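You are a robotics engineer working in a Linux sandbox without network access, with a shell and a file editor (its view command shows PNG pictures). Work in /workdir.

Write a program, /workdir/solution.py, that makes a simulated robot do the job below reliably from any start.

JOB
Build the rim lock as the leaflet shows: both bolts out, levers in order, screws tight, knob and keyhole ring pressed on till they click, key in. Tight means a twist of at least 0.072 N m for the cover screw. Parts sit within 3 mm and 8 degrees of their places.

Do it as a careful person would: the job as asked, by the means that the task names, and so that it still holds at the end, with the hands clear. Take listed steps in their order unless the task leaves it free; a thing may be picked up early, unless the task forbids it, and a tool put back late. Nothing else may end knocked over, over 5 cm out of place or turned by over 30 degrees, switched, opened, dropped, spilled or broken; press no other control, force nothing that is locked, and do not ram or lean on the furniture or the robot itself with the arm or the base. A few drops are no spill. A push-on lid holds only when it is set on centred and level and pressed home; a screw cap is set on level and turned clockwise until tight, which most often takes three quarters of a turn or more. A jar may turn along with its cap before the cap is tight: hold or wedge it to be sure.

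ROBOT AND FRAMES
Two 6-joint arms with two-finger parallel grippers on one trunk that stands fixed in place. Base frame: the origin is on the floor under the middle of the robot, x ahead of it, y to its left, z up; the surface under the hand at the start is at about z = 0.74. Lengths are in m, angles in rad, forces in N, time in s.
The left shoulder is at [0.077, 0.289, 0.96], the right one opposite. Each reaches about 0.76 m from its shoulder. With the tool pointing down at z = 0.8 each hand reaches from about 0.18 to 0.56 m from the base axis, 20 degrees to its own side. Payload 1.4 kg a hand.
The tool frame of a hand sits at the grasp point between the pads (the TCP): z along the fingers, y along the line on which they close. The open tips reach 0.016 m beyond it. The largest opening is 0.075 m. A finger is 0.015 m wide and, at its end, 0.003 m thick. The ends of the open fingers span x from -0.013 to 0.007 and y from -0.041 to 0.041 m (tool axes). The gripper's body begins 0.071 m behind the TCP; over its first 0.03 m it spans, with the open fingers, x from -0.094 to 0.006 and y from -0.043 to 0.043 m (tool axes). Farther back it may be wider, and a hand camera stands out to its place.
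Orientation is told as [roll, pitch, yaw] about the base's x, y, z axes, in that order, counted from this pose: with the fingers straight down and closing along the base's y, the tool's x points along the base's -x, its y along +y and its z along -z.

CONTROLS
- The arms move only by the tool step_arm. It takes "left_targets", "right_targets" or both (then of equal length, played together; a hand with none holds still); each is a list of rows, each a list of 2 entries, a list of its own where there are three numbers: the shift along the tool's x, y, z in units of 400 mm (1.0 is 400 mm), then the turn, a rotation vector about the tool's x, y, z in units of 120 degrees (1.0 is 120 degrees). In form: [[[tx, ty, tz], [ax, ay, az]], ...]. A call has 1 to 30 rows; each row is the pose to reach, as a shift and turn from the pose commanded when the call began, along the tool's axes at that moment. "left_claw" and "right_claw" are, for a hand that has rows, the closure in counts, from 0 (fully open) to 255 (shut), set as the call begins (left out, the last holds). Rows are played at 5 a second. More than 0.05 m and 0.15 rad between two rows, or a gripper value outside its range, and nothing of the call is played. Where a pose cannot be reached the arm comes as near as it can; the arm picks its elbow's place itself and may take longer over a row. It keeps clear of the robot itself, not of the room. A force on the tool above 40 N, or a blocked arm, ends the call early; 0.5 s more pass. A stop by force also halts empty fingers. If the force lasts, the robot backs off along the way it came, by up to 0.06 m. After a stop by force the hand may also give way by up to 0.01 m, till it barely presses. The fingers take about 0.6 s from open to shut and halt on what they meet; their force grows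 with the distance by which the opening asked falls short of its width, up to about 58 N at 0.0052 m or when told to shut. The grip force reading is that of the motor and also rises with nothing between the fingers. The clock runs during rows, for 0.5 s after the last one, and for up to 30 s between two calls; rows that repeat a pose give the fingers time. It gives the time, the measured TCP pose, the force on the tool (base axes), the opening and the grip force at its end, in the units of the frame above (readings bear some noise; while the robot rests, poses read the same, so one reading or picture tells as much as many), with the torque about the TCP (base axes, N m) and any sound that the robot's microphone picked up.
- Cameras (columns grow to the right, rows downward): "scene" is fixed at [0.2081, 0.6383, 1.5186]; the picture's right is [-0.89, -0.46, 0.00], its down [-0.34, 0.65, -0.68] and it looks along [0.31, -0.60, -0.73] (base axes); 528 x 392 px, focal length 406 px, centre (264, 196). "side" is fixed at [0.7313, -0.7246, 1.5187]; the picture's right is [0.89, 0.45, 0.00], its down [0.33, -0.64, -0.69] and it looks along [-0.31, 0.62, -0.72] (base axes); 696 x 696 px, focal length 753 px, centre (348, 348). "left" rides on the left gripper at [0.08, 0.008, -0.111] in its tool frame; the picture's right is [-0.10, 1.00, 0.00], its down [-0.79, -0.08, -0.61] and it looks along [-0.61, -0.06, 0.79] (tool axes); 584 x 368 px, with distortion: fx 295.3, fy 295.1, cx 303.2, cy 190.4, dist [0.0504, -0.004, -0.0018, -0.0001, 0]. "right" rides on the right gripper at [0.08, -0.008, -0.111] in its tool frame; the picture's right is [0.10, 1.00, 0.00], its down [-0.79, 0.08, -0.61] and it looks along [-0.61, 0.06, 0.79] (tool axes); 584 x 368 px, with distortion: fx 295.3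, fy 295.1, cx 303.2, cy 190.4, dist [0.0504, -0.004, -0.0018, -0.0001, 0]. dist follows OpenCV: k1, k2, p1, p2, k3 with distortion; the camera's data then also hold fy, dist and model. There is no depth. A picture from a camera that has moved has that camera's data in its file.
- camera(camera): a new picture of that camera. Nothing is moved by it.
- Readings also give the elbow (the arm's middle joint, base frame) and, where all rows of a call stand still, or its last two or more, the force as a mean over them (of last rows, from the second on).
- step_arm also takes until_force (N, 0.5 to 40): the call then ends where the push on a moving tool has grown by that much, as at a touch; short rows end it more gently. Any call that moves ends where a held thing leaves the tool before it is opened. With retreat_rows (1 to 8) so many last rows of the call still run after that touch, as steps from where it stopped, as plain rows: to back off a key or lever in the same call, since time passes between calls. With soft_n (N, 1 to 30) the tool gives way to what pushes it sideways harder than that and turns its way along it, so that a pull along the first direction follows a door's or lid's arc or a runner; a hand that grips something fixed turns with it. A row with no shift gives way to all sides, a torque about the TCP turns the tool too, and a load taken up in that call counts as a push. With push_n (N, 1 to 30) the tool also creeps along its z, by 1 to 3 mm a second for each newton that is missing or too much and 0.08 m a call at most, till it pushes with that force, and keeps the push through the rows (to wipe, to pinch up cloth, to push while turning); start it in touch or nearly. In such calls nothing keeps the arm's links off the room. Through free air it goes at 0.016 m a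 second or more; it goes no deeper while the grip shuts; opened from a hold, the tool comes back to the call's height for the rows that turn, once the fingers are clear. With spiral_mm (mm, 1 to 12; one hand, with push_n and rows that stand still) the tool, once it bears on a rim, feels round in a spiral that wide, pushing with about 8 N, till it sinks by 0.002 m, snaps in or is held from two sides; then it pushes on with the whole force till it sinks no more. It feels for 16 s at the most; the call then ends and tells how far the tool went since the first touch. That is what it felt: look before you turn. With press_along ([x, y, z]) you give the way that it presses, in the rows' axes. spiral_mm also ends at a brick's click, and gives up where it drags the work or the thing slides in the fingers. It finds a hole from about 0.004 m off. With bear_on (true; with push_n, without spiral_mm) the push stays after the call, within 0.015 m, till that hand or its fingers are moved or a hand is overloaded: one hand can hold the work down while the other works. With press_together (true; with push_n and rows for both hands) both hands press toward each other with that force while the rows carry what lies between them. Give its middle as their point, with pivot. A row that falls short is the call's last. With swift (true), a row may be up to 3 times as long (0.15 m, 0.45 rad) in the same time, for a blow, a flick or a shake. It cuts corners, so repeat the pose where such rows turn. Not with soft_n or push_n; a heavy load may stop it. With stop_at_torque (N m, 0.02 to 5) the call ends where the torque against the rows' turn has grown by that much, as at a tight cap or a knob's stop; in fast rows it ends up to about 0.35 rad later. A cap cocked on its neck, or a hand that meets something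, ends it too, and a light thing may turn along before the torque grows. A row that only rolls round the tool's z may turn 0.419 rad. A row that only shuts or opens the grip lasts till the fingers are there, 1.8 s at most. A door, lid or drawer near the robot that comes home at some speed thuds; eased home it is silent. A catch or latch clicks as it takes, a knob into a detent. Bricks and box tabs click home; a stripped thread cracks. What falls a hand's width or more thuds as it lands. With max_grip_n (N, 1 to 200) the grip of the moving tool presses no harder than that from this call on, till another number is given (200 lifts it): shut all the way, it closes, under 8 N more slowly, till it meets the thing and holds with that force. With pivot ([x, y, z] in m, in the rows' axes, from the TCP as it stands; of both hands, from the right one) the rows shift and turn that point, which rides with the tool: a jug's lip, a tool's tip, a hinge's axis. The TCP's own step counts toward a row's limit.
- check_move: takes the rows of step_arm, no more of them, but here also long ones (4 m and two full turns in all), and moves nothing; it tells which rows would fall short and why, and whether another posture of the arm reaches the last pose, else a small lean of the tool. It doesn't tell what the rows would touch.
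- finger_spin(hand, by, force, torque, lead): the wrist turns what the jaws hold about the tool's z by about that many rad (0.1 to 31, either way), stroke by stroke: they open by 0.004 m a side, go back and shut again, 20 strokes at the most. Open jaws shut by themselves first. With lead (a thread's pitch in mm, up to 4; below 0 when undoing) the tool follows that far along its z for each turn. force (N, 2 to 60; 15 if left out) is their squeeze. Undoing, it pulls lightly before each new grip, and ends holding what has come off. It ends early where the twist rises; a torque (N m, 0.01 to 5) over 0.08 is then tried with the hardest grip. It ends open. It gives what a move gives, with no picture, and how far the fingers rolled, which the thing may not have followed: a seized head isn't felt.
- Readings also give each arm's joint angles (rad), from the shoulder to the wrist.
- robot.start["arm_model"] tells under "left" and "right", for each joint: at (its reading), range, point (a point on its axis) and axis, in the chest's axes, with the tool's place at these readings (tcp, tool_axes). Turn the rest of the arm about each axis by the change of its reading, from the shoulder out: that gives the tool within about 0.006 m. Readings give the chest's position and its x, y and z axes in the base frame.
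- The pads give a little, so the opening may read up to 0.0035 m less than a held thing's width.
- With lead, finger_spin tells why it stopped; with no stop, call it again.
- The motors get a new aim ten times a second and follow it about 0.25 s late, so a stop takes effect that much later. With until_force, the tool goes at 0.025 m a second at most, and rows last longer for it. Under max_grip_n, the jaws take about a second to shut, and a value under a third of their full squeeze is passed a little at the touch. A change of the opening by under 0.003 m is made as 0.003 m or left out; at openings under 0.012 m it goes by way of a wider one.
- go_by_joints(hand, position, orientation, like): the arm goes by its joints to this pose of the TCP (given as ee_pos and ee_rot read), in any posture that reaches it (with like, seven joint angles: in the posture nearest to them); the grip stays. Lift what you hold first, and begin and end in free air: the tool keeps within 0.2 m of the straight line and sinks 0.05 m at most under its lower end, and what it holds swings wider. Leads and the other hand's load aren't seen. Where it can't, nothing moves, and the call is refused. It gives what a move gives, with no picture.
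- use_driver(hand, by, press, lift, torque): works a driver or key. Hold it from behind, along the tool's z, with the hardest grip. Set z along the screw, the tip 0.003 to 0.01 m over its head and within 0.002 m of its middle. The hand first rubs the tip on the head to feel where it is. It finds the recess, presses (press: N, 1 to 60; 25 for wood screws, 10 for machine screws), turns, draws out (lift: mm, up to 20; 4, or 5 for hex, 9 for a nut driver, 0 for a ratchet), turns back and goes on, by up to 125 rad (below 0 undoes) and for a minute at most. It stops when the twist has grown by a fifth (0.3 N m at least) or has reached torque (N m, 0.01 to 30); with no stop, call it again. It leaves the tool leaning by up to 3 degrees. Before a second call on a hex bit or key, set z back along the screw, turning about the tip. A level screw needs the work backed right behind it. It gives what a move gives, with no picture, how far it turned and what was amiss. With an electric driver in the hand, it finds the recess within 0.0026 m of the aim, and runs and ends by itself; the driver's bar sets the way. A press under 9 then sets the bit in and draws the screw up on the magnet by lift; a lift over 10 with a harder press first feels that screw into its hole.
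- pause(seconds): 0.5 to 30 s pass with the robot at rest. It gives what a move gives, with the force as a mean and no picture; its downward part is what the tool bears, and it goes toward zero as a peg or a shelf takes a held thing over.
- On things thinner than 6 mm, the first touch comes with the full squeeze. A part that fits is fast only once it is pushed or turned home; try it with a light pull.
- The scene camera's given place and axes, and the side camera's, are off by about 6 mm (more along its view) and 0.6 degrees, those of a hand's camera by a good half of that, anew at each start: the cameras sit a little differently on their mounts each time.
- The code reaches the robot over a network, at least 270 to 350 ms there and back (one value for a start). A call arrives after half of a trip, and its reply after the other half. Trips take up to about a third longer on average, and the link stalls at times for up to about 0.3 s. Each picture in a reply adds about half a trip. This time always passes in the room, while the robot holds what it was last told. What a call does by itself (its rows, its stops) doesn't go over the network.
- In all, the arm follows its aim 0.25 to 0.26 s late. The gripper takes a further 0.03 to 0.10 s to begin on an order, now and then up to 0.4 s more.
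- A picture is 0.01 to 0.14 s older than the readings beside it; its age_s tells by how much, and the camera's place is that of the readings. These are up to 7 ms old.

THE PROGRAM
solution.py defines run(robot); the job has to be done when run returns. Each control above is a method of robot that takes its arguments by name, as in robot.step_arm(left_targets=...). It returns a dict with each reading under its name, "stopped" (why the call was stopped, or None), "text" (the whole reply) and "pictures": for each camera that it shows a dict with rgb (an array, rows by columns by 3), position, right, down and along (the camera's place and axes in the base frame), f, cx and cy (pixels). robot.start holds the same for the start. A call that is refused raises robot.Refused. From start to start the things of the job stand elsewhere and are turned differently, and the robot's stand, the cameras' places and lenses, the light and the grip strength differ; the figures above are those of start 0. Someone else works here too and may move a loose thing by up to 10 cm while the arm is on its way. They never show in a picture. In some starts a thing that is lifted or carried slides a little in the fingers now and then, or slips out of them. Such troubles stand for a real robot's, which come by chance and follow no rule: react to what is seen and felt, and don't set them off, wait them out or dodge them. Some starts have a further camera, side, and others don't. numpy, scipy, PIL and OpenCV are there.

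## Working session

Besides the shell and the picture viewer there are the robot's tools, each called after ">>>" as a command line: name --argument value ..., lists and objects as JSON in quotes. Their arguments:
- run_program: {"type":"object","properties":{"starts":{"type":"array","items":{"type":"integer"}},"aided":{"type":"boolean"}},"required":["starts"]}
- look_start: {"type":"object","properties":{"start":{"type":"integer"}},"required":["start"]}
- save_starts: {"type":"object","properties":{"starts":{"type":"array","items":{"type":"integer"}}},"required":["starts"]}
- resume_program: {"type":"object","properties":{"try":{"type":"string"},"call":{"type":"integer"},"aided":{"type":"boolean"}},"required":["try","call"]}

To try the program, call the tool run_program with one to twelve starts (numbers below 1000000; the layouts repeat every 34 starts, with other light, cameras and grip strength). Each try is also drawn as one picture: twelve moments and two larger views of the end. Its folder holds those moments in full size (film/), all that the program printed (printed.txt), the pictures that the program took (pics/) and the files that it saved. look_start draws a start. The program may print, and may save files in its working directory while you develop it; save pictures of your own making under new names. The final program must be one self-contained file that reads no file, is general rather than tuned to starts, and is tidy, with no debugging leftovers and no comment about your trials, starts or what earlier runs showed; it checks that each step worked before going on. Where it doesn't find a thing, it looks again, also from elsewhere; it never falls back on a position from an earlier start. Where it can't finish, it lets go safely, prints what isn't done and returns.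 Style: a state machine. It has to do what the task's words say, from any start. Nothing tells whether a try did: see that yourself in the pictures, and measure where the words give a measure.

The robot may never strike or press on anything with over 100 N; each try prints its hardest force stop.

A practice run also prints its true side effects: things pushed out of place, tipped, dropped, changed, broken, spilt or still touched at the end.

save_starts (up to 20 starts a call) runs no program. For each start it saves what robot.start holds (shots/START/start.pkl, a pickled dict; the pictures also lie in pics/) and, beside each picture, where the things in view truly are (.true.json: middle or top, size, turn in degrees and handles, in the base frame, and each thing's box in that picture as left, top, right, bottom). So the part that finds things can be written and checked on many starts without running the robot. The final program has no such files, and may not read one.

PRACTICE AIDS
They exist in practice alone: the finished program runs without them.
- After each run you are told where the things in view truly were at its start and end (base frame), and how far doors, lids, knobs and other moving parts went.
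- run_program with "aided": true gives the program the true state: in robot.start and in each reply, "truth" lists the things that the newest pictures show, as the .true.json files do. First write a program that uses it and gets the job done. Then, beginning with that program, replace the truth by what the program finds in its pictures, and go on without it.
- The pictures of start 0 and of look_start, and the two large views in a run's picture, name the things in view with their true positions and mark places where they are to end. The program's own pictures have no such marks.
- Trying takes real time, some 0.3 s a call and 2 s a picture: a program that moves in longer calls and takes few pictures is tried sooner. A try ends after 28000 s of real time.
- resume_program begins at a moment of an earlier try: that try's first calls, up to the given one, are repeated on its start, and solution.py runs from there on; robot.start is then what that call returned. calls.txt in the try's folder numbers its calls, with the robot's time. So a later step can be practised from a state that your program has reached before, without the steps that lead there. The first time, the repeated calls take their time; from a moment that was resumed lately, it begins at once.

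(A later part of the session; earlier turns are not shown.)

```bash
cd /workdir; for s in 21 23 28 30 18; do echo "=== $s"; grep -v "travel\|opening\|settled" runs/035_start$s/log.txt | cut -c1-190 | grep -v "^ *File\|^ *\^\|^ *~" | head -34; done
```

```text
=== 21
   0    0.0 == survey None (real 1 s, cpu 2 s)
  91  269.3    track v[88] CASE score 0.59 moved [0.4 0.1 0.1][0.1 0.1 0.0]
  91  269.3    track v[91] CASE score 0.63 moved [0.6 -0.3 0.5][0.0 0.0 -0.0]
  91  269.3 == next_part None (real 478 s, cpu 111 s)
  91  269.3 FAR knob 735.4426058230536
  91  269.3 == examine knob (real 478 s, cpu 111 s)
  91  269.3 == choose knob (real 478 s, cpu 111 s)
  91  269.3    plan left cost 11.1 width 41.3 at [754.9 58.9 764.2] tilt 64° relay to [286.9 -149.9 740.0]
  91  269.3 == pick knob (real 479 s, cpu 112 s)
  97  289.6    track v[97] KNOB score 0.45 moved [0.3 -0.0 0.1][-0.2 -0.0 -0.0]
 102  297.3    track v[102] KNOB score 0.39 moved [-1.3 -1.3 -0.1][0.1 0.0 0.0]
 107  307.2     landed in 5 [1.5 -3.5 -0.3][-0.1 -0.1 0.1]
 108  309.1 SETBACK pick knob Setback('the fingers missed the knob')
 108  309.1 == recover knob (real 522 s, cpu 113 s)
 111  313.8 == find knob (real 529 s, cpu 113 s)
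 119  337.4    suspects [780.0 59.7] [804.0 -64.3] last [753.8 57.6 764.1]
 119  337.4    EXAMINE [780.0 59.7 752.0]
 119  337.4 SETBACK find knob Setback('no camera can be brought to a place')
 119  337.4 == recover knob (real 554 s, cpu 114 s)
 122  342.3 == find knob (real 558 s, cpu 114 s)
 130  371.4    suspects [780.0 57.9] [416.0 -26.1] last [753.8 57.6 764.1]
 130  371.4    EXAMINE [780.0 57.9 752.0]
 130  371.4 SETBACK find knob Setback('no camera can be brought to a place')
 130  371.4 == recover knob (real 587 s, cpu 115 s)
 133  376.3 == find knob (real 591 s, cpu 115 s)
 141  405.4    suspects [780.0 58.4] [396.0 -277.6] last [753.8 57.6 764.1]
 141  405.4    EXAMINE [780.0 58.4 752.0]
 141  405.4 SETBACK find knob Setback('no camera can be brought to a place')
 141  405.4 == recover knob (real 620 s, cpu 115 s)
 144  410.3 == find knob (real 624 s, cpu 116 s)
 152  439.4    suspects [778.0 58.9] [392.0 -289.1] last [753.8 57.6 764.1]
 152  439.4    EXAMINE [778.0 58.9 752.0]
 152  439.4 SETBACK find knob Setback('no camera can be brought to a place')
=== 23
   0    0.0 == survey None (real 0 s, cpu 2 s)
  90  268.4    track v[87] CASE score 0.56 moved [-0.2 0.2 0.2][0.0 0.1 0.0]
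  90  268.4    track v[90] CASE score 0.49 moved [-0.2 0.1 -0.1][-0.0 -0.0 0.1]
  90  268.4 == next_part None (real 478 s, cpu 114 s)
  90  268.4 FAR rose 700.8167219162092
  90  268.4 == examine rose (real 478 s, cpu 114 s)
  90  268.4 == choose rose (real 478 s, cpu 114 s)
  90  268.4    plan left cost 4.3 width 0.0 at [760.7 316.0 743.8] tilt 44° drag [-47.6 27.5 0.0]
  90  268.4 == drag rose (real 481 s, cpu 116 s)
  95  287.4    track v[95] ROSE score 0.73 moved [-0.7 -0.6 -1.7][-0.3 0.3 -0.0]
  99  296.7 == find rose (real 510 s, cpu 117 s)
 106  309.8    suspects [708.0 333.8] last [712.4 342.9 742.1]
 106  309.8    EXAMINE [708.0 333.8 752.0]
 112  324.5 SETBACK find rose Traceback (most recent call last):
    try: return state()
    if not Hunt(self.bench, part, self.leniency).find(self.last_seen):
    if self.search(first, last) or self.search(bench.lock_views + bench.bench_views, last):
    return any(self.examine(spot) for spot in self.suspects(last)[:3])
    return any(self.examine(spot) for spot in self.suspects(last)[:3])
    say('   EXAMINE', f1(spot)); self.fits = []; r = _examine(self, spot)
    guesses = self.rough_poses(views, spot) + [bench.case.where @ part.home] * bench.over_lock(spot, 0)
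TypeError: can't multiply sequence by non-int of type 'numpy.bool'

 112  324.5 Traceback (most recent call last):
    state = job.step(state) if hasattr(job, 'step') else state()
    return _step(self, traced)
    return state()
    try: return state()
    if not Hunt(self.bench, part, self.leniency).find(self.last_seen):
    if self.search(first, last) or self.search(bench.lock_views + bench.bench_views, last):
    return any(self.examine(spot) for spot in self.suspects(last)[:3])
    return any(self.examine(spot) for spot in self.suspects(last)[:3])
    say('   EXAMINE', f1(spot)); self.fits = []; r = _examine(self, spot)
    guesses = self.rough_poses(views, spot) + [bench.case.where @ part.home] * bench.over_lock(spot, 0)
=== 28
   0    0.0 == survey None (real 0 s, cpu 2 s)
  92  273.8    track v[89] CASE score 0.53 moved [0.3 -0.3 0.3][-0.1 -0.2 -0.1]
  92  273.8    track v[92] CASE score 0.56 moved [-0.4 -0.1 1.1][-0.1 0.0 0.1]
  92  273.8 == next_part None (real 481 s, cpu 110 s)
  92  273.8 FAR green lever 644.4617751443312
  92  273.8 == examine deadbolt (real 481 s, cpu 110 s)
  92  273.8 == choose deadbolt (real 481 s, cpu 110 s)
  92  273.8    plan left cost 2.3 width 36.1 at [356.3 198.1 749.5] tilt 23° direct
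  92  273.8 == pick deadbolt (real 481 s, cpu 111 s)
  97  288.5    track v[97] DEADBOLT score 0.59 moved [0.2 0.6 0.3][-0.1 -0.3 -0.2]
 102  295.9    track v[102] DEADBOLT score 0.61 moved [0.1 -0.3 0.2][-0.1 -0.2 -0.1]
 105  302.0     landed in 3 [-0.8 -0.4 0.1][0.1 0.2 0.2]
 108  305.2    track v[108] DEADBOLT score 0.63 moved [0.3 -0.3 0.7][-0.2 -0.3 -0.1]
 111  309.3    track v[111] DEADBOLT score 0.60 moved [0.5 -0.3 0.5][-0.3 -0.2 -0.3]
 111  309.3 == fit deadbolt (real 520 s, cpu 112 s)
 112  315.6 FORCED DROP deadbolt [513.8 -50.2 824.5]
 113  317.5 SETBACK fit deadbolt Setback('forced drop')
 113  317.5 == recover deadbolt (real 530 s, cpu 112 s)
 117  323.8 == find deadbolt (real 536 s, cpu 112 s)
 121  336.0    track v[121] CASE score 0.52 moved [0.2 0.5 -0.0][-0.0 -0.3 0.0]
 124  342.6    track v[124] CASE score 0.52 moved [-0.5 -0.4 0.9][-0.1 0.0 -0.0]
 127  349.1    suspects [480.0 -15.4] [432.0 -363.4] last [514.0 -50.6 824.9]
 127  349.1    EXAMINE [480.0 -15.4 752.0]
 135  368.0    track v[132] CASE score 0.47 moved [1.1 0.8 -0.2][-0.1 -0.1 0.1]
 135  368.0    track v[135] CASE score 0.51 moved [-0.0 -0.2 -0.1][-0.1 -0.2 -0.1]
 135  368.0 SETBACK find deadbolt Traceback (most recent call last):
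    try: return state()
    if not Hunt(self.bench, part, self.leniency).find(self.last_seen):
    if self.search(first, last) or self.search(bench.lock_views + bench.bench_views, last):
    return any(self.examine(spot) for spot in self.suspects(last)[:3])
    return any(self.examine(spot) for spot in self.suspects(last)[:3])
    say('   EXAMINE', f1(spot)); self.fits = []; r = _examine(self, spot)
    guesses = self.rough_poses(views, spot) + [bench.case.where @ part.home] * bench.over_lock(spot, 0)
TypeError: can't multiply sequence by non-int of type 'numpy.bool'
=== 30
   0    0.0 == survey None (real 0 s, cpu 2 s)
  90  262.3    track v[87] CASE score 0.53 moved [0.6 -0.0 0.2][-0.1 -0.2 -0.1]
  90  262.3    track v[90] CASE score 0.56 moved [-0.7 -0.4 0.4][-0.2 0.1 0.1]
  90  262.3 == next_part None (real 458 s, cpu 112 s)
  90  262.3 FAR first screw 606.6441815214786
  90  262.3 == examine deadbolt (real 458 s, cpu 112 s)
  90  262.3 == choose deadbolt (real 458 s, cpu 112 s)
  90  262.3    plan right cost 1.3 width 24 at [363.0 -69.8 749.5] tilt 15° direct
  90  262.3 == pick deadbolt (real 458 s, cpu 112 s)
  95  277.8    track v[95] DEADBOLT score 0.10 moved [7.1 -6.8 -0.0][0.0 -0.4 9.4]
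  95  277.8 SETBACK pick deadbolt Setback('the deadbolt is not where it was')
  95  277.8 == recover deadbolt (real 473 s, cpu 112 s)
  98  282.9 == find deadbolt (real 477 s, cpu 112 s)
 105  296.1    suspects [348.0 -137.0] last [363.0 -69.8 749.5]
 105  296.1    EXAMINE [348.0 -137.0 752.0]
 111  307.4 SETBACK find deadbolt Traceback (most recent call last):
    try: return state()
    if not Hunt(self.bench, part, self.leniency).find(self.last_seen):
    if self.search(first, last) or self.search(bench.lock_views + bench.bench_views, last):
    return any(self.examine(spot) for spot in self.suspects(last)[:3])
    return any(self.examine(spot) for spot in self.suspects(last)[:3])
    say('   EXAMINE', f1(spot)); self.fits = []; r = _examine(self, spot)
    guesses = self.rough_poses(views, spot) + [bench.case.where @ part.home] * bench.over_lock(spot, 0)
TypeError: can't multiply sequence by non-int of type 'numpy.bool'

 111  307.4 Traceback (most recent call last):
    state = job.step(state) if hasattr(job, 'step') else state()
    return _step(self, traced)
    return state()
    try: return state()
    if not Hunt(self.bench, part, self.leniency).find(self.last_seen):
    if self.search(first, last) or self.search(bench.lock_views + bench.bench_views, last):
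    return any(self.examine(spot) for spot in self.suspects(last)[:3])
    return any(self.examine(spot) for spot in self.suspects(last)[:3])
=== 18
   0    0.0 == survey None (real 1 s, cpu 2 s)
  43   78.6 SETBACK survey None Setback('the lock case was not found')
  43   78.6 == recover None (real 95 s, cpu 12 s)
  46   93.3 == survey None (real 108 s, cpu 12 s)
 136  360.3    track v[133] CASE score 0.51 moved [0.3 0.4 0.2][-0.0 0.0 -0.0]
 136  360.3    track v[136] CASE score 0.55 moved [0.0 -0.6 0.1][-0.1 0.1 0.1]
 136  360.3 == next_part None (real 573 s, cpu 159 s)
 136  360.3 FAR key 665.8344764414554
 136  360.3 == examine deadbolt (real 573 s, cpu 159 s)
 136  360.3 == choose deadbolt (real 573 s, cpu 159 s)
 136  360.3    plan right cost 1.2 width 36.1 at [355.1 -170.7 749.5] tilt 0° direct
 136  360.3 == pick deadbolt (real 573 s, cpu 159 s)
 140  368.9    track v[140] DEADBOLT score 0.63 moved [1.2 0.6 -0.2][-0.2 -0.2 0.0]
 144  374.6    track v[144] DEADBOLT score 0.57 moved [0.7 -0.4 -0.0][-0.2 -0.2 -0.2]
 146  378.9     landed in 2 [-1.0 0.1 -0.1][0.3 0.2 0.1]
 149  382.1    track v[149] DEADBOLT score 0.58 moved [-0.7 0.8 -0.0][-0.6 -0.1 -0.2]
 152  386.5    track v[152] DEADBOLT score 0.60 moved [-0.7 0.8 -0.1][-0.9 -0.2 -0.2]
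 152  386.5 == fit deadbolt (real 605 s, cpu 160 s)
 153  391.7 FORCED DROP deadbolt [498.0 -181.9 832.4]
 154  393.6 SETBACK fit deadbolt Setback('forced drop')
 154  393.6 == recover deadbolt (real 613 s, cpu 160 s)
 158  399.8 == find deadbolt (real 618 s, cpu 160 s)
 162  407.5    track v[162] CASE score 0.49 moved [0.6 0.1 0.5][-0.0 -0.1 -0.0]
 165  414.2    track v[165] CASE score 0.52 moved [-0.3 -0.7 -0.1][-0.1 0.1 0.0]
 170  432.8    suspects [496.0 -156.0] last [497.5 -182.1 832.9]
 170  432.8    EXAMINE [496.0 -156.0 752.0]
 176  444.1    track v[173] CASE score 0.52 moved [-0.3 0.4 -0.5][-0.0 -0.0 -0.0]
 176  444.1    track v[176] CASE score 0.55 moved [-0.8 0.2 0.2][-0.0 -0.0 0.1]
 176  444.1 SETBACK find deadbolt Traceback (most recent call last):
    try: return state()
    if not Hunt(self.bench, part, self.leniency).find(self.last_seen):
    if self.search(first, last) or self.search(bench.lock_views + bench.bench_views, last):
    return any(self.examine(spot) for spot in self.suspects(last)[:3])
    return any(self.examine(spot) for spot in self.suspects(last)[:3])
```

```bash
cd /workdir && wc -l src/*.py && cat src/a_head.py src/b_shape.py src/c_shapes.py
```

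```text
    96 src/a_head.py
   271 src/b_shape.py
    85 src/c_shapes.py
   128 src/d_view.py
    71 src/d_wfit.py
   135 src/e_find.py
    65 src/e_kin.py
   353 src/f_arm.py
   209 src/g_parts.py
    84 src/h_calib.py
   180 src/i_bench.py
   248 src/j_plan.py
   106 src/k_hold.py
   169 src/k_hunt.py
    69 src/k_screw.py
   270 src/l_job.py
  2539 total
"""Builds the rim lock with two arms, guided by the hand cameras.

Lengths are in millimetres and poses are 4x4 matrices in the robot's base frame.
"""
import itertools
import re
from dataclasses import dataclass, field

import cv2
import numpy as np
from scipy import ndimage
from scipy.spatial import ConvexHull
from scipy.spatial.transform import Rotation

TABLE = 740.0
X, Y, Z = np.eye(3)
HAND_DOWN = np.diag([-1.0, 1.0, -1.0])


class Setback(Exception):
    """A step did not work out; the state machine may try it again."""


# ---------------------------------------------------------------- poses

def unit(v):
    return v / (np.linalg.norm(v, axis=-1, keepdims=True) + 1e-12)


def rot(vector):
    return Rotation.from_rotvec(vector).as_matrix()


def turn(axis, degrees):
    return rot(np.asarray(axis) * np.radians(degrees))


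def rotvec(matrix):
    return Rotation.from_matrix(matrix).as_rotvec()


def pose(p=(0, 0, 0), r=None):
    t = np.eye(4)
    t[:3, 3] = p
    if r is not None:
        t[:3, :3] = r
    return t


def flat(x, y, z, yaw=0.0):
    return pose((x, y, z), turn(Z, yaw))


def inv(t):
    return pose(-t[:3, :3].T @ t[:3, 3], t[:3, :3].T)


def apply(t, points):
    return np.asarray(points) @ t[:3, :3].T + t[:3, 3]


def apply_each(poses, points):
    return points @ np.swapaxes(poses[..., :3, :3], -1, -2) + poses[..., None, :3, 3]


def shifted(t, by):
    return pose(t[:3, 3] + by, t[:3, :3])


def nudged(t, twist, about):
    """Shifts t by twist[:3] and turns it by twist[3:] round the point `about`."""
    r = rot(twist[3:])
    return pose(about + twist[:3] + r @ (t[:3, 3] - about), r @ t[:3, :3])


def twist_between(a, b, point):
    """The shift of a point of a thing, and its turn, as it goes from pose a to pose b."""
    return np.r_[apply(b, point) - apply(a, point), rotvec(b[:3, :3] @ a[:3, :3].T)]


def angle_between(a, b):
    return np.degrees(np.linalg.norm(rotvec(a[:3, :3] @ b[:3, :3].T)))


def heading(v):
    return np.degrees(np.arctan2(v[1], v[0]))


def steps(limit, step):
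    return np.arange(-int(limit / step), int(limit / step) + 1) * step


def sigmas(shift, degrees):
    return np.r_[np.ones(3) * shift, np.radians(np.ones(3) * degrees)]


# ---------------------------------------------------------------- solid shapes

def arc(x, y, radius, start=0, end=360):
    count = max(3, int(abs(end - start) / 15) + 1)
    angles = np.radians(np.linspace(start, end, count))
    points = np.c_[x + radius * np.cos(angles), y + radius * np.sin(angles)]
    return [tuple(p) for p in (points[:-1] if abs(end - start) == 360 else points)]


def rect(x0, x1, y0, y1, radius=0.0):
    if not radius:
        return [(x0, y0), (x1, y0), (x1, y1), (x0, y1)]
    r = radius
    return (arc(x0 + r, y0 + r, r, 180, 270) + arc(x1 - r, y0 + r, r, 270, 360)
            + arc(x1 - r, y1 - r, r, 0, 90) + arc(x0 + r, y1 - r, r, 90, 180))


def encloses(loop, u, v):
    inside = np.zeros(np.broadcast(u, v).shape, bool)
    for (u0, v0), (u1, v1) in zip(loop, np.roll(loop, -1, 0)):
        if v0 != v1:
            inside ^= ((v0 > v) != (v1 > v)) & (u < u0 + (v - v0) * (u1 - u0) / (v1 - v0))
    return inside


def sides(loop):
    """Yields each side of a loop with its outward normal and that of the side before."""
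    ends = np.roll(loop, -1, 0)
    normals = unit((ends - loop)[:, ::-1] * (1, -1))
    return zip(loop, ends, normals, np.roll(normals, 1, 0))


def between(a, b, spacing=1.0):
    count = max(1, round(np.linalg.norm(b - a) / spacing))
    return a + (b - a) * ((np.arange(count) + 0.5) / count)[:, None]


def crease(a, b, normal, other):
    """Rows of point, tangent and the normals of the two faces that meet there."""
    a, b = np.asarray(a, float), np.asarray(b, float)
    return [np.r_[p, unit(b - a), normal, other] for p in between(a, b)]


class Prism:
    """An outline (anticlockwise) with holes, drawn out along z."""

    def __init__(self, outline, z0, z1, holes=()):
        self.loops = [np.array(outline, float)] + [np.array(h, float)[::-1] for h in holes]
        self.low = np.r_[self.loops[0].min(0), z0]
        self.high = np.r_[self.loops[0].max(0), z1]

    def contains(self, x, y, z):
        inside = np.logical_xor.reduce([encloses(loop, x, y) for loop in self.loops])
        return inside & (z > self.low[2]) & (z < self.high[2])

    def corners(self):
        return np.array([(*p, z) for p in self.loops[0] for z in (self.low[2], self.high[2])])

    def creases(self):
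        z0, z1 = self.low[2], self.high[2]
        rows = []
        for a, b, normal, before in itertools.chain(*map(sides, self.loops)):
            rows += crease([*a, z1], [*b, z1], [*normal, 0], Z)
            rows += crease([*a, z0], [*b, z0], [*normal, 0], -Z)
            if normal @ before < 0.8:
                rows += crease([*a, z0], [*a, z1], [*normal, 0], [*before, 0])
        return rows

    def horizon(self, eye):
        return np.zeros((0, 9))


class Lathe:
    """A profile of (radius, z), anticlockwise, swept round an upright axis."""

    def __init__(self, profile, x=0.0, y=0.0):
        self.profile = np.array(profile, float)
        self.centre = np.array([x, y, 0.0])
        radius = self.profile[:, 0].max()
        self.low = self.centre + (-radius, -radius, self.profile[:, 1].min())
        self.high = self.centre + (radius, radius, self.profile[:, 1].max())
        self.skin = np.array([[*p, *normal] for a, b, normal, _ in sides(self.profile)
                              for p in between(a, b) if abs(normal[0]) > 0.05 and p[0] > 0])

    def contains(self, x, y, z):
        return encloses(self.profile, np.hypot(x - self.centre[0], y - self.centre[1]) + 1e-6, z)

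    def corners(self):
        return np.array([(*p, z) for radius, z in self.profile for p in arc(*self.centre[:2], radius)])

    def creases(self):
        rows = []
        for (radius, z), _, normal, before in sides(self.profile):
            if radius > 0 and normal @ before < 0.85:
                for a in np.linspace(0, 2 * np.pi, int(6.3 * radius) + 1, endpoint=False):
                    out = np.array([np.cos(a), np.sin(a), 0])
                    rows.append(np.r_[self.centre + out * radius + Z * z, -out[1], out[0], 0,
                                      out * normal[0] + Z * normal[1], out * before[0] + Z * before[1]])
        return rows

    def horizon(self, eye):
        """Rows of point, tangent and normal where the surface turns away from the eye."""
        eye = eye - self.centre
        radius, z, n_out, n_up = self.skin.T
        cosine = (radius * n_out + (z - eye[2]) * n_up) / (n_out * (np.hypot(*eye[:2]) + 1e-6))
        keep = np.tile(np.abs(cosine) < 1, 2)
        swing = np.arccos(np.clip(cosine, -1, 1))
        a = (np.arctan2(eye[1], eye[0]) + np.r_[swing, -swing])[keep]
        radius, z, n_out, n_up = np.tile(self.skin, (2, 1))[keep].T[..., None]
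        out = np.c_[np.cos(a), np.sin(a), 0 * a]
        points, normals = out * radius + Z * z, out * n_out + Z * n_up
        return np.c_[points + self.centre, unit(np.cross(normals, points - eye)), normals]


class Wire:
    """A round wire along a line of closely spaced points."""

    def __init__(self, points, radius):
        self.points, self.radius = np.array(points), radius
        self.low, self.high = self.points.min(0) - radius, self.points.max(0) + radius

    def contains(self, x, y, z):
        return np.any([(x - a) ** 2 + (y - b) ** 2 + (z - c) ** 2 < self.radius ** 2
                       for a, b, c in self.points], axis=0)

    def corners(self):
        return self.points

    def creases(self):
        return []

    def horizon(self, eye):
        along = unit(np.gradient(self.points, axis=0))
        normals = unit(np.cross(along, eye - self.points))
        return np.vstack([np.c_[self.points + s * self.radius * normals, along, s * normals] for s in (1, -1)])


class Hull:
    """The convex hull of some points."""

    def __init__(self, points):
        self.hull = ConvexHull(points)
        self.low, self.high = self.hull.min_bound, self.hull.max_bound

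    def contains(self, x, y, z):
        return np.all([a * x + b * y + c * z + d < 0 for a, b, c, d in self.hull.equations], axis=0)

    def corners(self):
        return self.hull.points

    def creases(self):
        rows, hull = [], self.hull
        for i, neighbours in enumerate(hull.neighbors):
            for k, j in enumerate(neighbours):
                if i < j and hull.equations[i, :3] @ hull.equations[j, :3] < 0.85:
                    a, b = hull.points[np.delete(hull.simplices[i], k)]
                    rows += crease(a, b, hull.equations[i, :3], hull.equations[j, :3])
        return rows

    def horizon(self, eye):
        return np.zeros((0, 9))


def box(x0, x1, y0, y1, z0, z1):
    return Prism(rect(x0, x1, y0, y1), z0, z1)


def post(x, y, radius, z0, z1, bore=0.0, chamfer=0.0):
    top = [(radius, z1 - chamfer), (radius - chamfer, z1)] if chamfer else [(radius, z1)]
    return Lathe([(bore, z0), (radius, z0), *top, (bore, z1)], x, y)


class Shape:
    """A union of solids: its edges for the cameras, its voxels for hiding and clearance."""
    VOXEL = 0.5
    REACH = 12

    def __init__(self, *solids):
        self.solids = solids
        self.low = np.min([s.low for s in solids], axis=0)
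        self.high = np.max([s.high for s in solids], axis=0)
        self.centre = (self.low + self.high) / 2
        self.radius = np.linalg.norm(self.high - self.centre)
        self.origin = np.floor(self.low) - 1
        self.voxels = np.zeros((np.ceil(self.high + 1 - self.origin) / self.VOXEL).astype(int), bool)
        for solid in solids:
            first, last = (((v - self.origin) / self.VOXEL).astype(int) for v in (solid.low, solid.high))
            block = tuple(slice(a, b + 1) for a, b in zip(first, last))
            self.voxels[block] |= solid.contains(*[o + (i + 0.5) * self.VOXEL
                                                   for o, i in zip(self.origin, np.ogrid[block])])
        self.creases = self._outer_creases()
        self.corners = [solid.corners() for solid in solids]
        coarse = np.pad(self.voxels[::2, ::2, ::2], self.REACH)
        self.gaps = (ndimage.distance_transform_edt(~coarse) - 0.5).astype(np.float16)
        self.skin = np.argwhere(coarse & ~ndimage.binary_erosion(coarse)) - self.REACH + 0.25 + self.origin
        self.area = len(self.skin)
        self.skin = self.skin[np.random.default_rng(0).permutation(self.area)[:600]]

    def some(self, count):
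        """Points spread over the surface."""
        return self.skin[:count]

    def _outer_creases(self):
        """Keeps the ridges and furrows of the union and drops the seams between solids."""
        rows = np.array([row for solid in self.solids for row in solid.creases()]).reshape(-1, 12)
        points, a, b = rows[:, :3], rows[:, 6:9], rows[:, 9:]
        across, out = unit(a - b), unit(a + b)
        filled = [np.any([s.contains(*(points + 0.2 * d).T) for s in self.solids], axis=0)
                  for d in (out, across, -across)]
        ridge = ~filled[0] & ~filled[1] & ~filled[2]
        furrow_a, furrow_b = filled[0] & ~filled[1] & filled[2], filled[0] & filled[1] & ~filled[2]
        rows[furrow_a, 9:] *= -1
        rows[furrow_b, 6:9] *= -1
        return rows[ridge | furrow_a | furrow_b]

    def edges(self, eye):
        """Rows of point, tangent and outward direction of the edges that face the eye."""
        c = self.creases
        sight = unit(eye - c[:, :3])
        facing = np.maximum((c[:, 6:9] * sight).sum(1), (c[:, 9:] * sight).sum(1)) > 0.03
        c = c[facing]
        return np.vstack([np.c_[c[:, :6], unit(c[:, 6:9] + c[:, 9:])]] + [s.horizon(eye) for s in self.solids])

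    def hides(self, points, eye):
        """Tells which of the points the shape hides from the eye."""
        sight = unit(eye - points) + 1e-9
        spans = (np.array([self.low, self.high])[:, None] - points) / sight
        enter, leave = np.maximum(spans.min(0).max(1), 0.5), spans.max(0).min(1)
        hidden = enter < leave
        if hidden.any():
            steps = np.arange(0, (leave - enter)[hidden].max(), 0.8)
            depth = np.minimum(enter[hidden, None] + steps, leave[hidden, None])
            cells = (points[hidden, None] - self.origin + sight[hidden, None] * depth[..., None]) / self.VOXEL
            hidden[hidden] = self.voxels[tuple(cells.astype(np.int32).T)].any(0)
        return hidden

    def gap(self, points):
        """Distance of each point from the shape, cut off at REACH."""
        cells = np.rint(points - self.origin + self.REACH - 0.25).astype(int)
        near = ((cells >= 0) & (cells < self.gaps.shape)).all(-1)
        gaps = np.full(near.shape, float(self.REACH))
        gaps[near] = np.minimum(self.gaps[tuple(cells[near].T)], self.REACH)
        return gaps


class Sketch:
    """Lines that are always in plain sight."""

    def __init__(self, *lines):
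        self.rows = np.array([np.r_[p, unit(b - a), 0, 0, 0] for line in map(np.array, lines)
                              for a, b in zip(line, line[1:]) for p in between(a, b, 0.7)])

    def edges(self, eye):
        return self.rows

    def hides(self, points, eye):
        return np.zeros(len(points), bool)


def gaps(points, things):
    """The least distance of each point from some things, each given as a shape and its pose."""
    least = np.full(points.shape[:-1], float(Shape.REACH))
    low, high = (extreme(points.reshape(-1, 3), axis=0, initial=start) for extreme, start in ((np.min, 1e4), (np.max, -1e4)))
    for shape, where in things:
        middle, radius = apply(where, shape.centre), shape.radius + Shape.REACH
        if np.linalg.norm(middle - np.clip(middle, low, high)) < radius:
            near = ((points - middle) ** 2).sum(-1) < radius ** 2
            least[near] = np.minimum(least[near], shape.gap(apply(inv(where), points[near])))
    return least



# ---------------------------------------------------------------- the things on the bench
# The case's frame has its origin on the table, x toward the bolts and y toward the keyhole.

PIVOT, HUB, KEYHOLE, RING_SEAT = (-18, 12), (-44, -18), (8, 33), (8, 37)
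SCREW_HOLES, DOWELS = ((-60, 30), (58, 43)), ((-26, 46), (-66, -46))
LATCH_LINE, FLOOR, RIM, LID = -38, 12, 31, 34
WIDEST = 75.0
LEAFLET_FOOT, LEAFLET_SLOPE = 550, 0.55    # it leans back, and stands no nearer than that
# Sections through a finger, in the tool's frame: z, x from, x to, y from, y to.
FINGER = np.array([(16, -5.2, 5.7, 0, 2.7), (-11.4, -29.6, 6.1, 0, 7.3), (-50, -63.5, 6.8, 3, 22.8),
                   (-65, -63.5, 8, 3, 24)])


def case_shape():
    wall = (arc(73, 54, 2, 0, 90) + arc(-73, 54, 2, 90, 180) + arc(-73, -54, 2, 180, 270) + arc(73, -54, 2, 270, 360)
            + [(75, -48.9), (71, -48.9), (71, -52), (-71, -52), (-71, 52), (71, 52), (71, 24.9), (75, 24.9)])
    solids = [Prism(rect(-100, 100, -75, 75, 5), 0, 8), box(-89, -77, -20, 20, 8, 16),
              Prism(rect(-75, 75, -56, 56, 2), 8, FLOOR), Prism(wall, FLOOR, RIM), box(71, 75, -27.1, -0.9, FLOOR, RIM),
              post(*PIVOT, 2.7, FLOOR, 30.5, chamfer=0.6), post(-35.6, -48, 2, FLOOR, 26),
              post(*KEYHOLE, 6, FLOOR, 17, bore=3.9), post(*HUB, 12, FLOOR, 16, bore=10)]
    solids += [post(*xy, 5.9, FLOOR, RIM, bore=2.7) for xy in SCREW_HOLES]
    solids += [post(*xy, 2.4, FLOOR, 35.2, chamfer=0.6) for xy in DOWELS]
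    for s in (1, -1):
        solids += [box(x, x + 24, *sorted((s * 57.4, s * 70.2)), 8, 16) for x in (-64, 40)]
        solids += [box(26, 50, *sorted((LATCH_LINE + s * 6.8, LATCH_LINE + s * 10)), FLOOR, 19.5),
                   box(20, 26, *sorted((LATCH_LINE + s * 5.4, LATCH_LINE + s * 10)), FLOOR, 27)]
    return Shape(*solids)


def cover_shape():
    keyhole = arc(*KEYHOLE, 3.95, 127, 413) + [(10.4, 45.6), (5.6, 45.6)]
    holes = [arc(*xy, 3.1) for xy in SCREW_HOLES + DOWELS] + [keyhole, arc(*HUB, 6.25)]
    return Shape(Prism(rect(-75, 75, -56, 56, 2), 0, 3, holes), post(*HUB, 11.9, 3, 14.5, bore=6.25),
                 Prism(arc(*RING_SEAT, 11.9), 3, 7.2, [keyhole]))


def lever_shape():
    outline = (arc(0, 0, 9.5, 98, 262) + [(32.5, -14)] + arc(61, -11, 3, 270, 360) + arc(61, 11, 3, 0, 90)
               + [(33.5, 14), (30, 10.2), (26.5, 9.2), (23, 10.2), (20.3, 12.3)])
    return Shape(Prism(outline, 0, 3, [arc(0, 0, 3.35), rect(34.3, 41.8, -5.6, 5.6), rect(48.3, 56, -5.6, 5.6)]))


def key_shape():
    a = np.linspace(0, 2 * np.pi, 76)
    return Shape(post(0, 0, 3, 0, 63), box(-1.5, 1.5, 0, 11, 5.7, 17.7),
                 Wire(np.c_[14.2 * np.sin(a), 0 * a, 73.5 - 9.7 * np.cos(a)], 1.8))


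def knob_shape():
    a = np.radians(np.linspace(-90, 90, 25))
    return Shape(post(0, 0, 11.2, 0, 30), Lathe(np.c_[24.4 * np.cos(a), 32.3 + 16 * np.sin(a)]))


def finger_shape(side):
    """One finger with its pad at y = 0."""
    corners = [[(x, side * y, z) for x in (x0, x1) for y in (y0, y1)] for z, x0, x1, y0, y1 in FINGER]
    return Shape(*[Hull(a + b) for a, b in zip(corners, corners[1:])])


def open_jaws(sign):
    """The outline of the open fingers and of the rails behind them, as the hand's own camera sees it."""
    finger = np.array([(-52.82, 39.7, -38), (-17.71, 37.5, 2.04), (-5.02, 37.5, 16.05), (5.71, 37.5, 16.05),
                       (5.71, 40.17, 16.05), (6.08, 44.77, -11.34), (6.56, 55.82, -39)])
    return Sketch(finger, finger * (1, -1, 1), [(8.21, sign * y, -64.24) for y in (4, 28)],
                  [(0.86, sign * y, -70.49) for y in (-6, -20)])


CASE, COVER, LEVER, KEY, KNOB = case_shape(), cover_shape(), lever_shape(), key_shape(), knob_shape()
RACK = Shape(box(-18, 72, -145, 145, 0, 6), box(14.8, 19.2, -140, 140, 6, 14), box(55, 59.5, -140, 140, 6, 14))
STAND = Shape(box(-60, 20, -22, 22, 0, 18), box(20, 100.5, -22, 22, 0, 11))
DEADBOLT = Shape(Prism(rect(-9.5, 70.5, -10, 10), 0, 3, [arc(0, 0, 3.6, 90, 270) + arc(13.5, 0, 3.6, -90, 90)]),
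                 box(70.5, 106.6, -12, 12, 0, 16), box(49.8, 53.8, -2, 2, 3, 19))
LATCH = Shape(box(0, 5.2, -5, 5, 0, 15.5), box(5.2, 110.5, -5, 5, 0, 3.5),
              Prism([(110.5, -10), (132.4, -10), (144.5, 6), (144.5, 10), (110.5, 10)], 0, 16))
FOLLOWER = Shape(post(0, 0, 8.9, 0, 18, bore=7), Prism(arc(0, 0, 8), 0, 18, [rect(-4.5, 4.5, -4.5, 4.5)]),
                 box(8, 31, -3.5, 3.5, 7, 12))
SPRING = Shape(post(0, 0, 5.6, -13.5, 13.5, bore=3.9))
SCREW = Shape(post(0, 0, 2.45, 0, 14), post(0, 0, 4.4, 14, 17.8, chamfer=0.6))
SPINDLE = Shape(box(-4, 4, -4, 4, 0, 34), post(0, 0, 3.85, 34, 54, chamfer=1))
ROSE = Shape(Lathe([(12.45, 0), (23, 0), (23, 2.2), (20.9, 4.9), (17, 7.2), (12.45, 7.6)]))
RING = Shape(post(0, 0, 16, 0, 9, bore=12.7))
RING.creases[:, 6:] = np.tile(np.sign(RING.creases[:, 2:3] - 4.5) * Z, 2)    # its walls mirror the dark cover
FINGERS = {side: finger_shape(side) for side in (1, -1)}
PALM = Shape(box(-94, 9, -46, 46, -100, -50))
```

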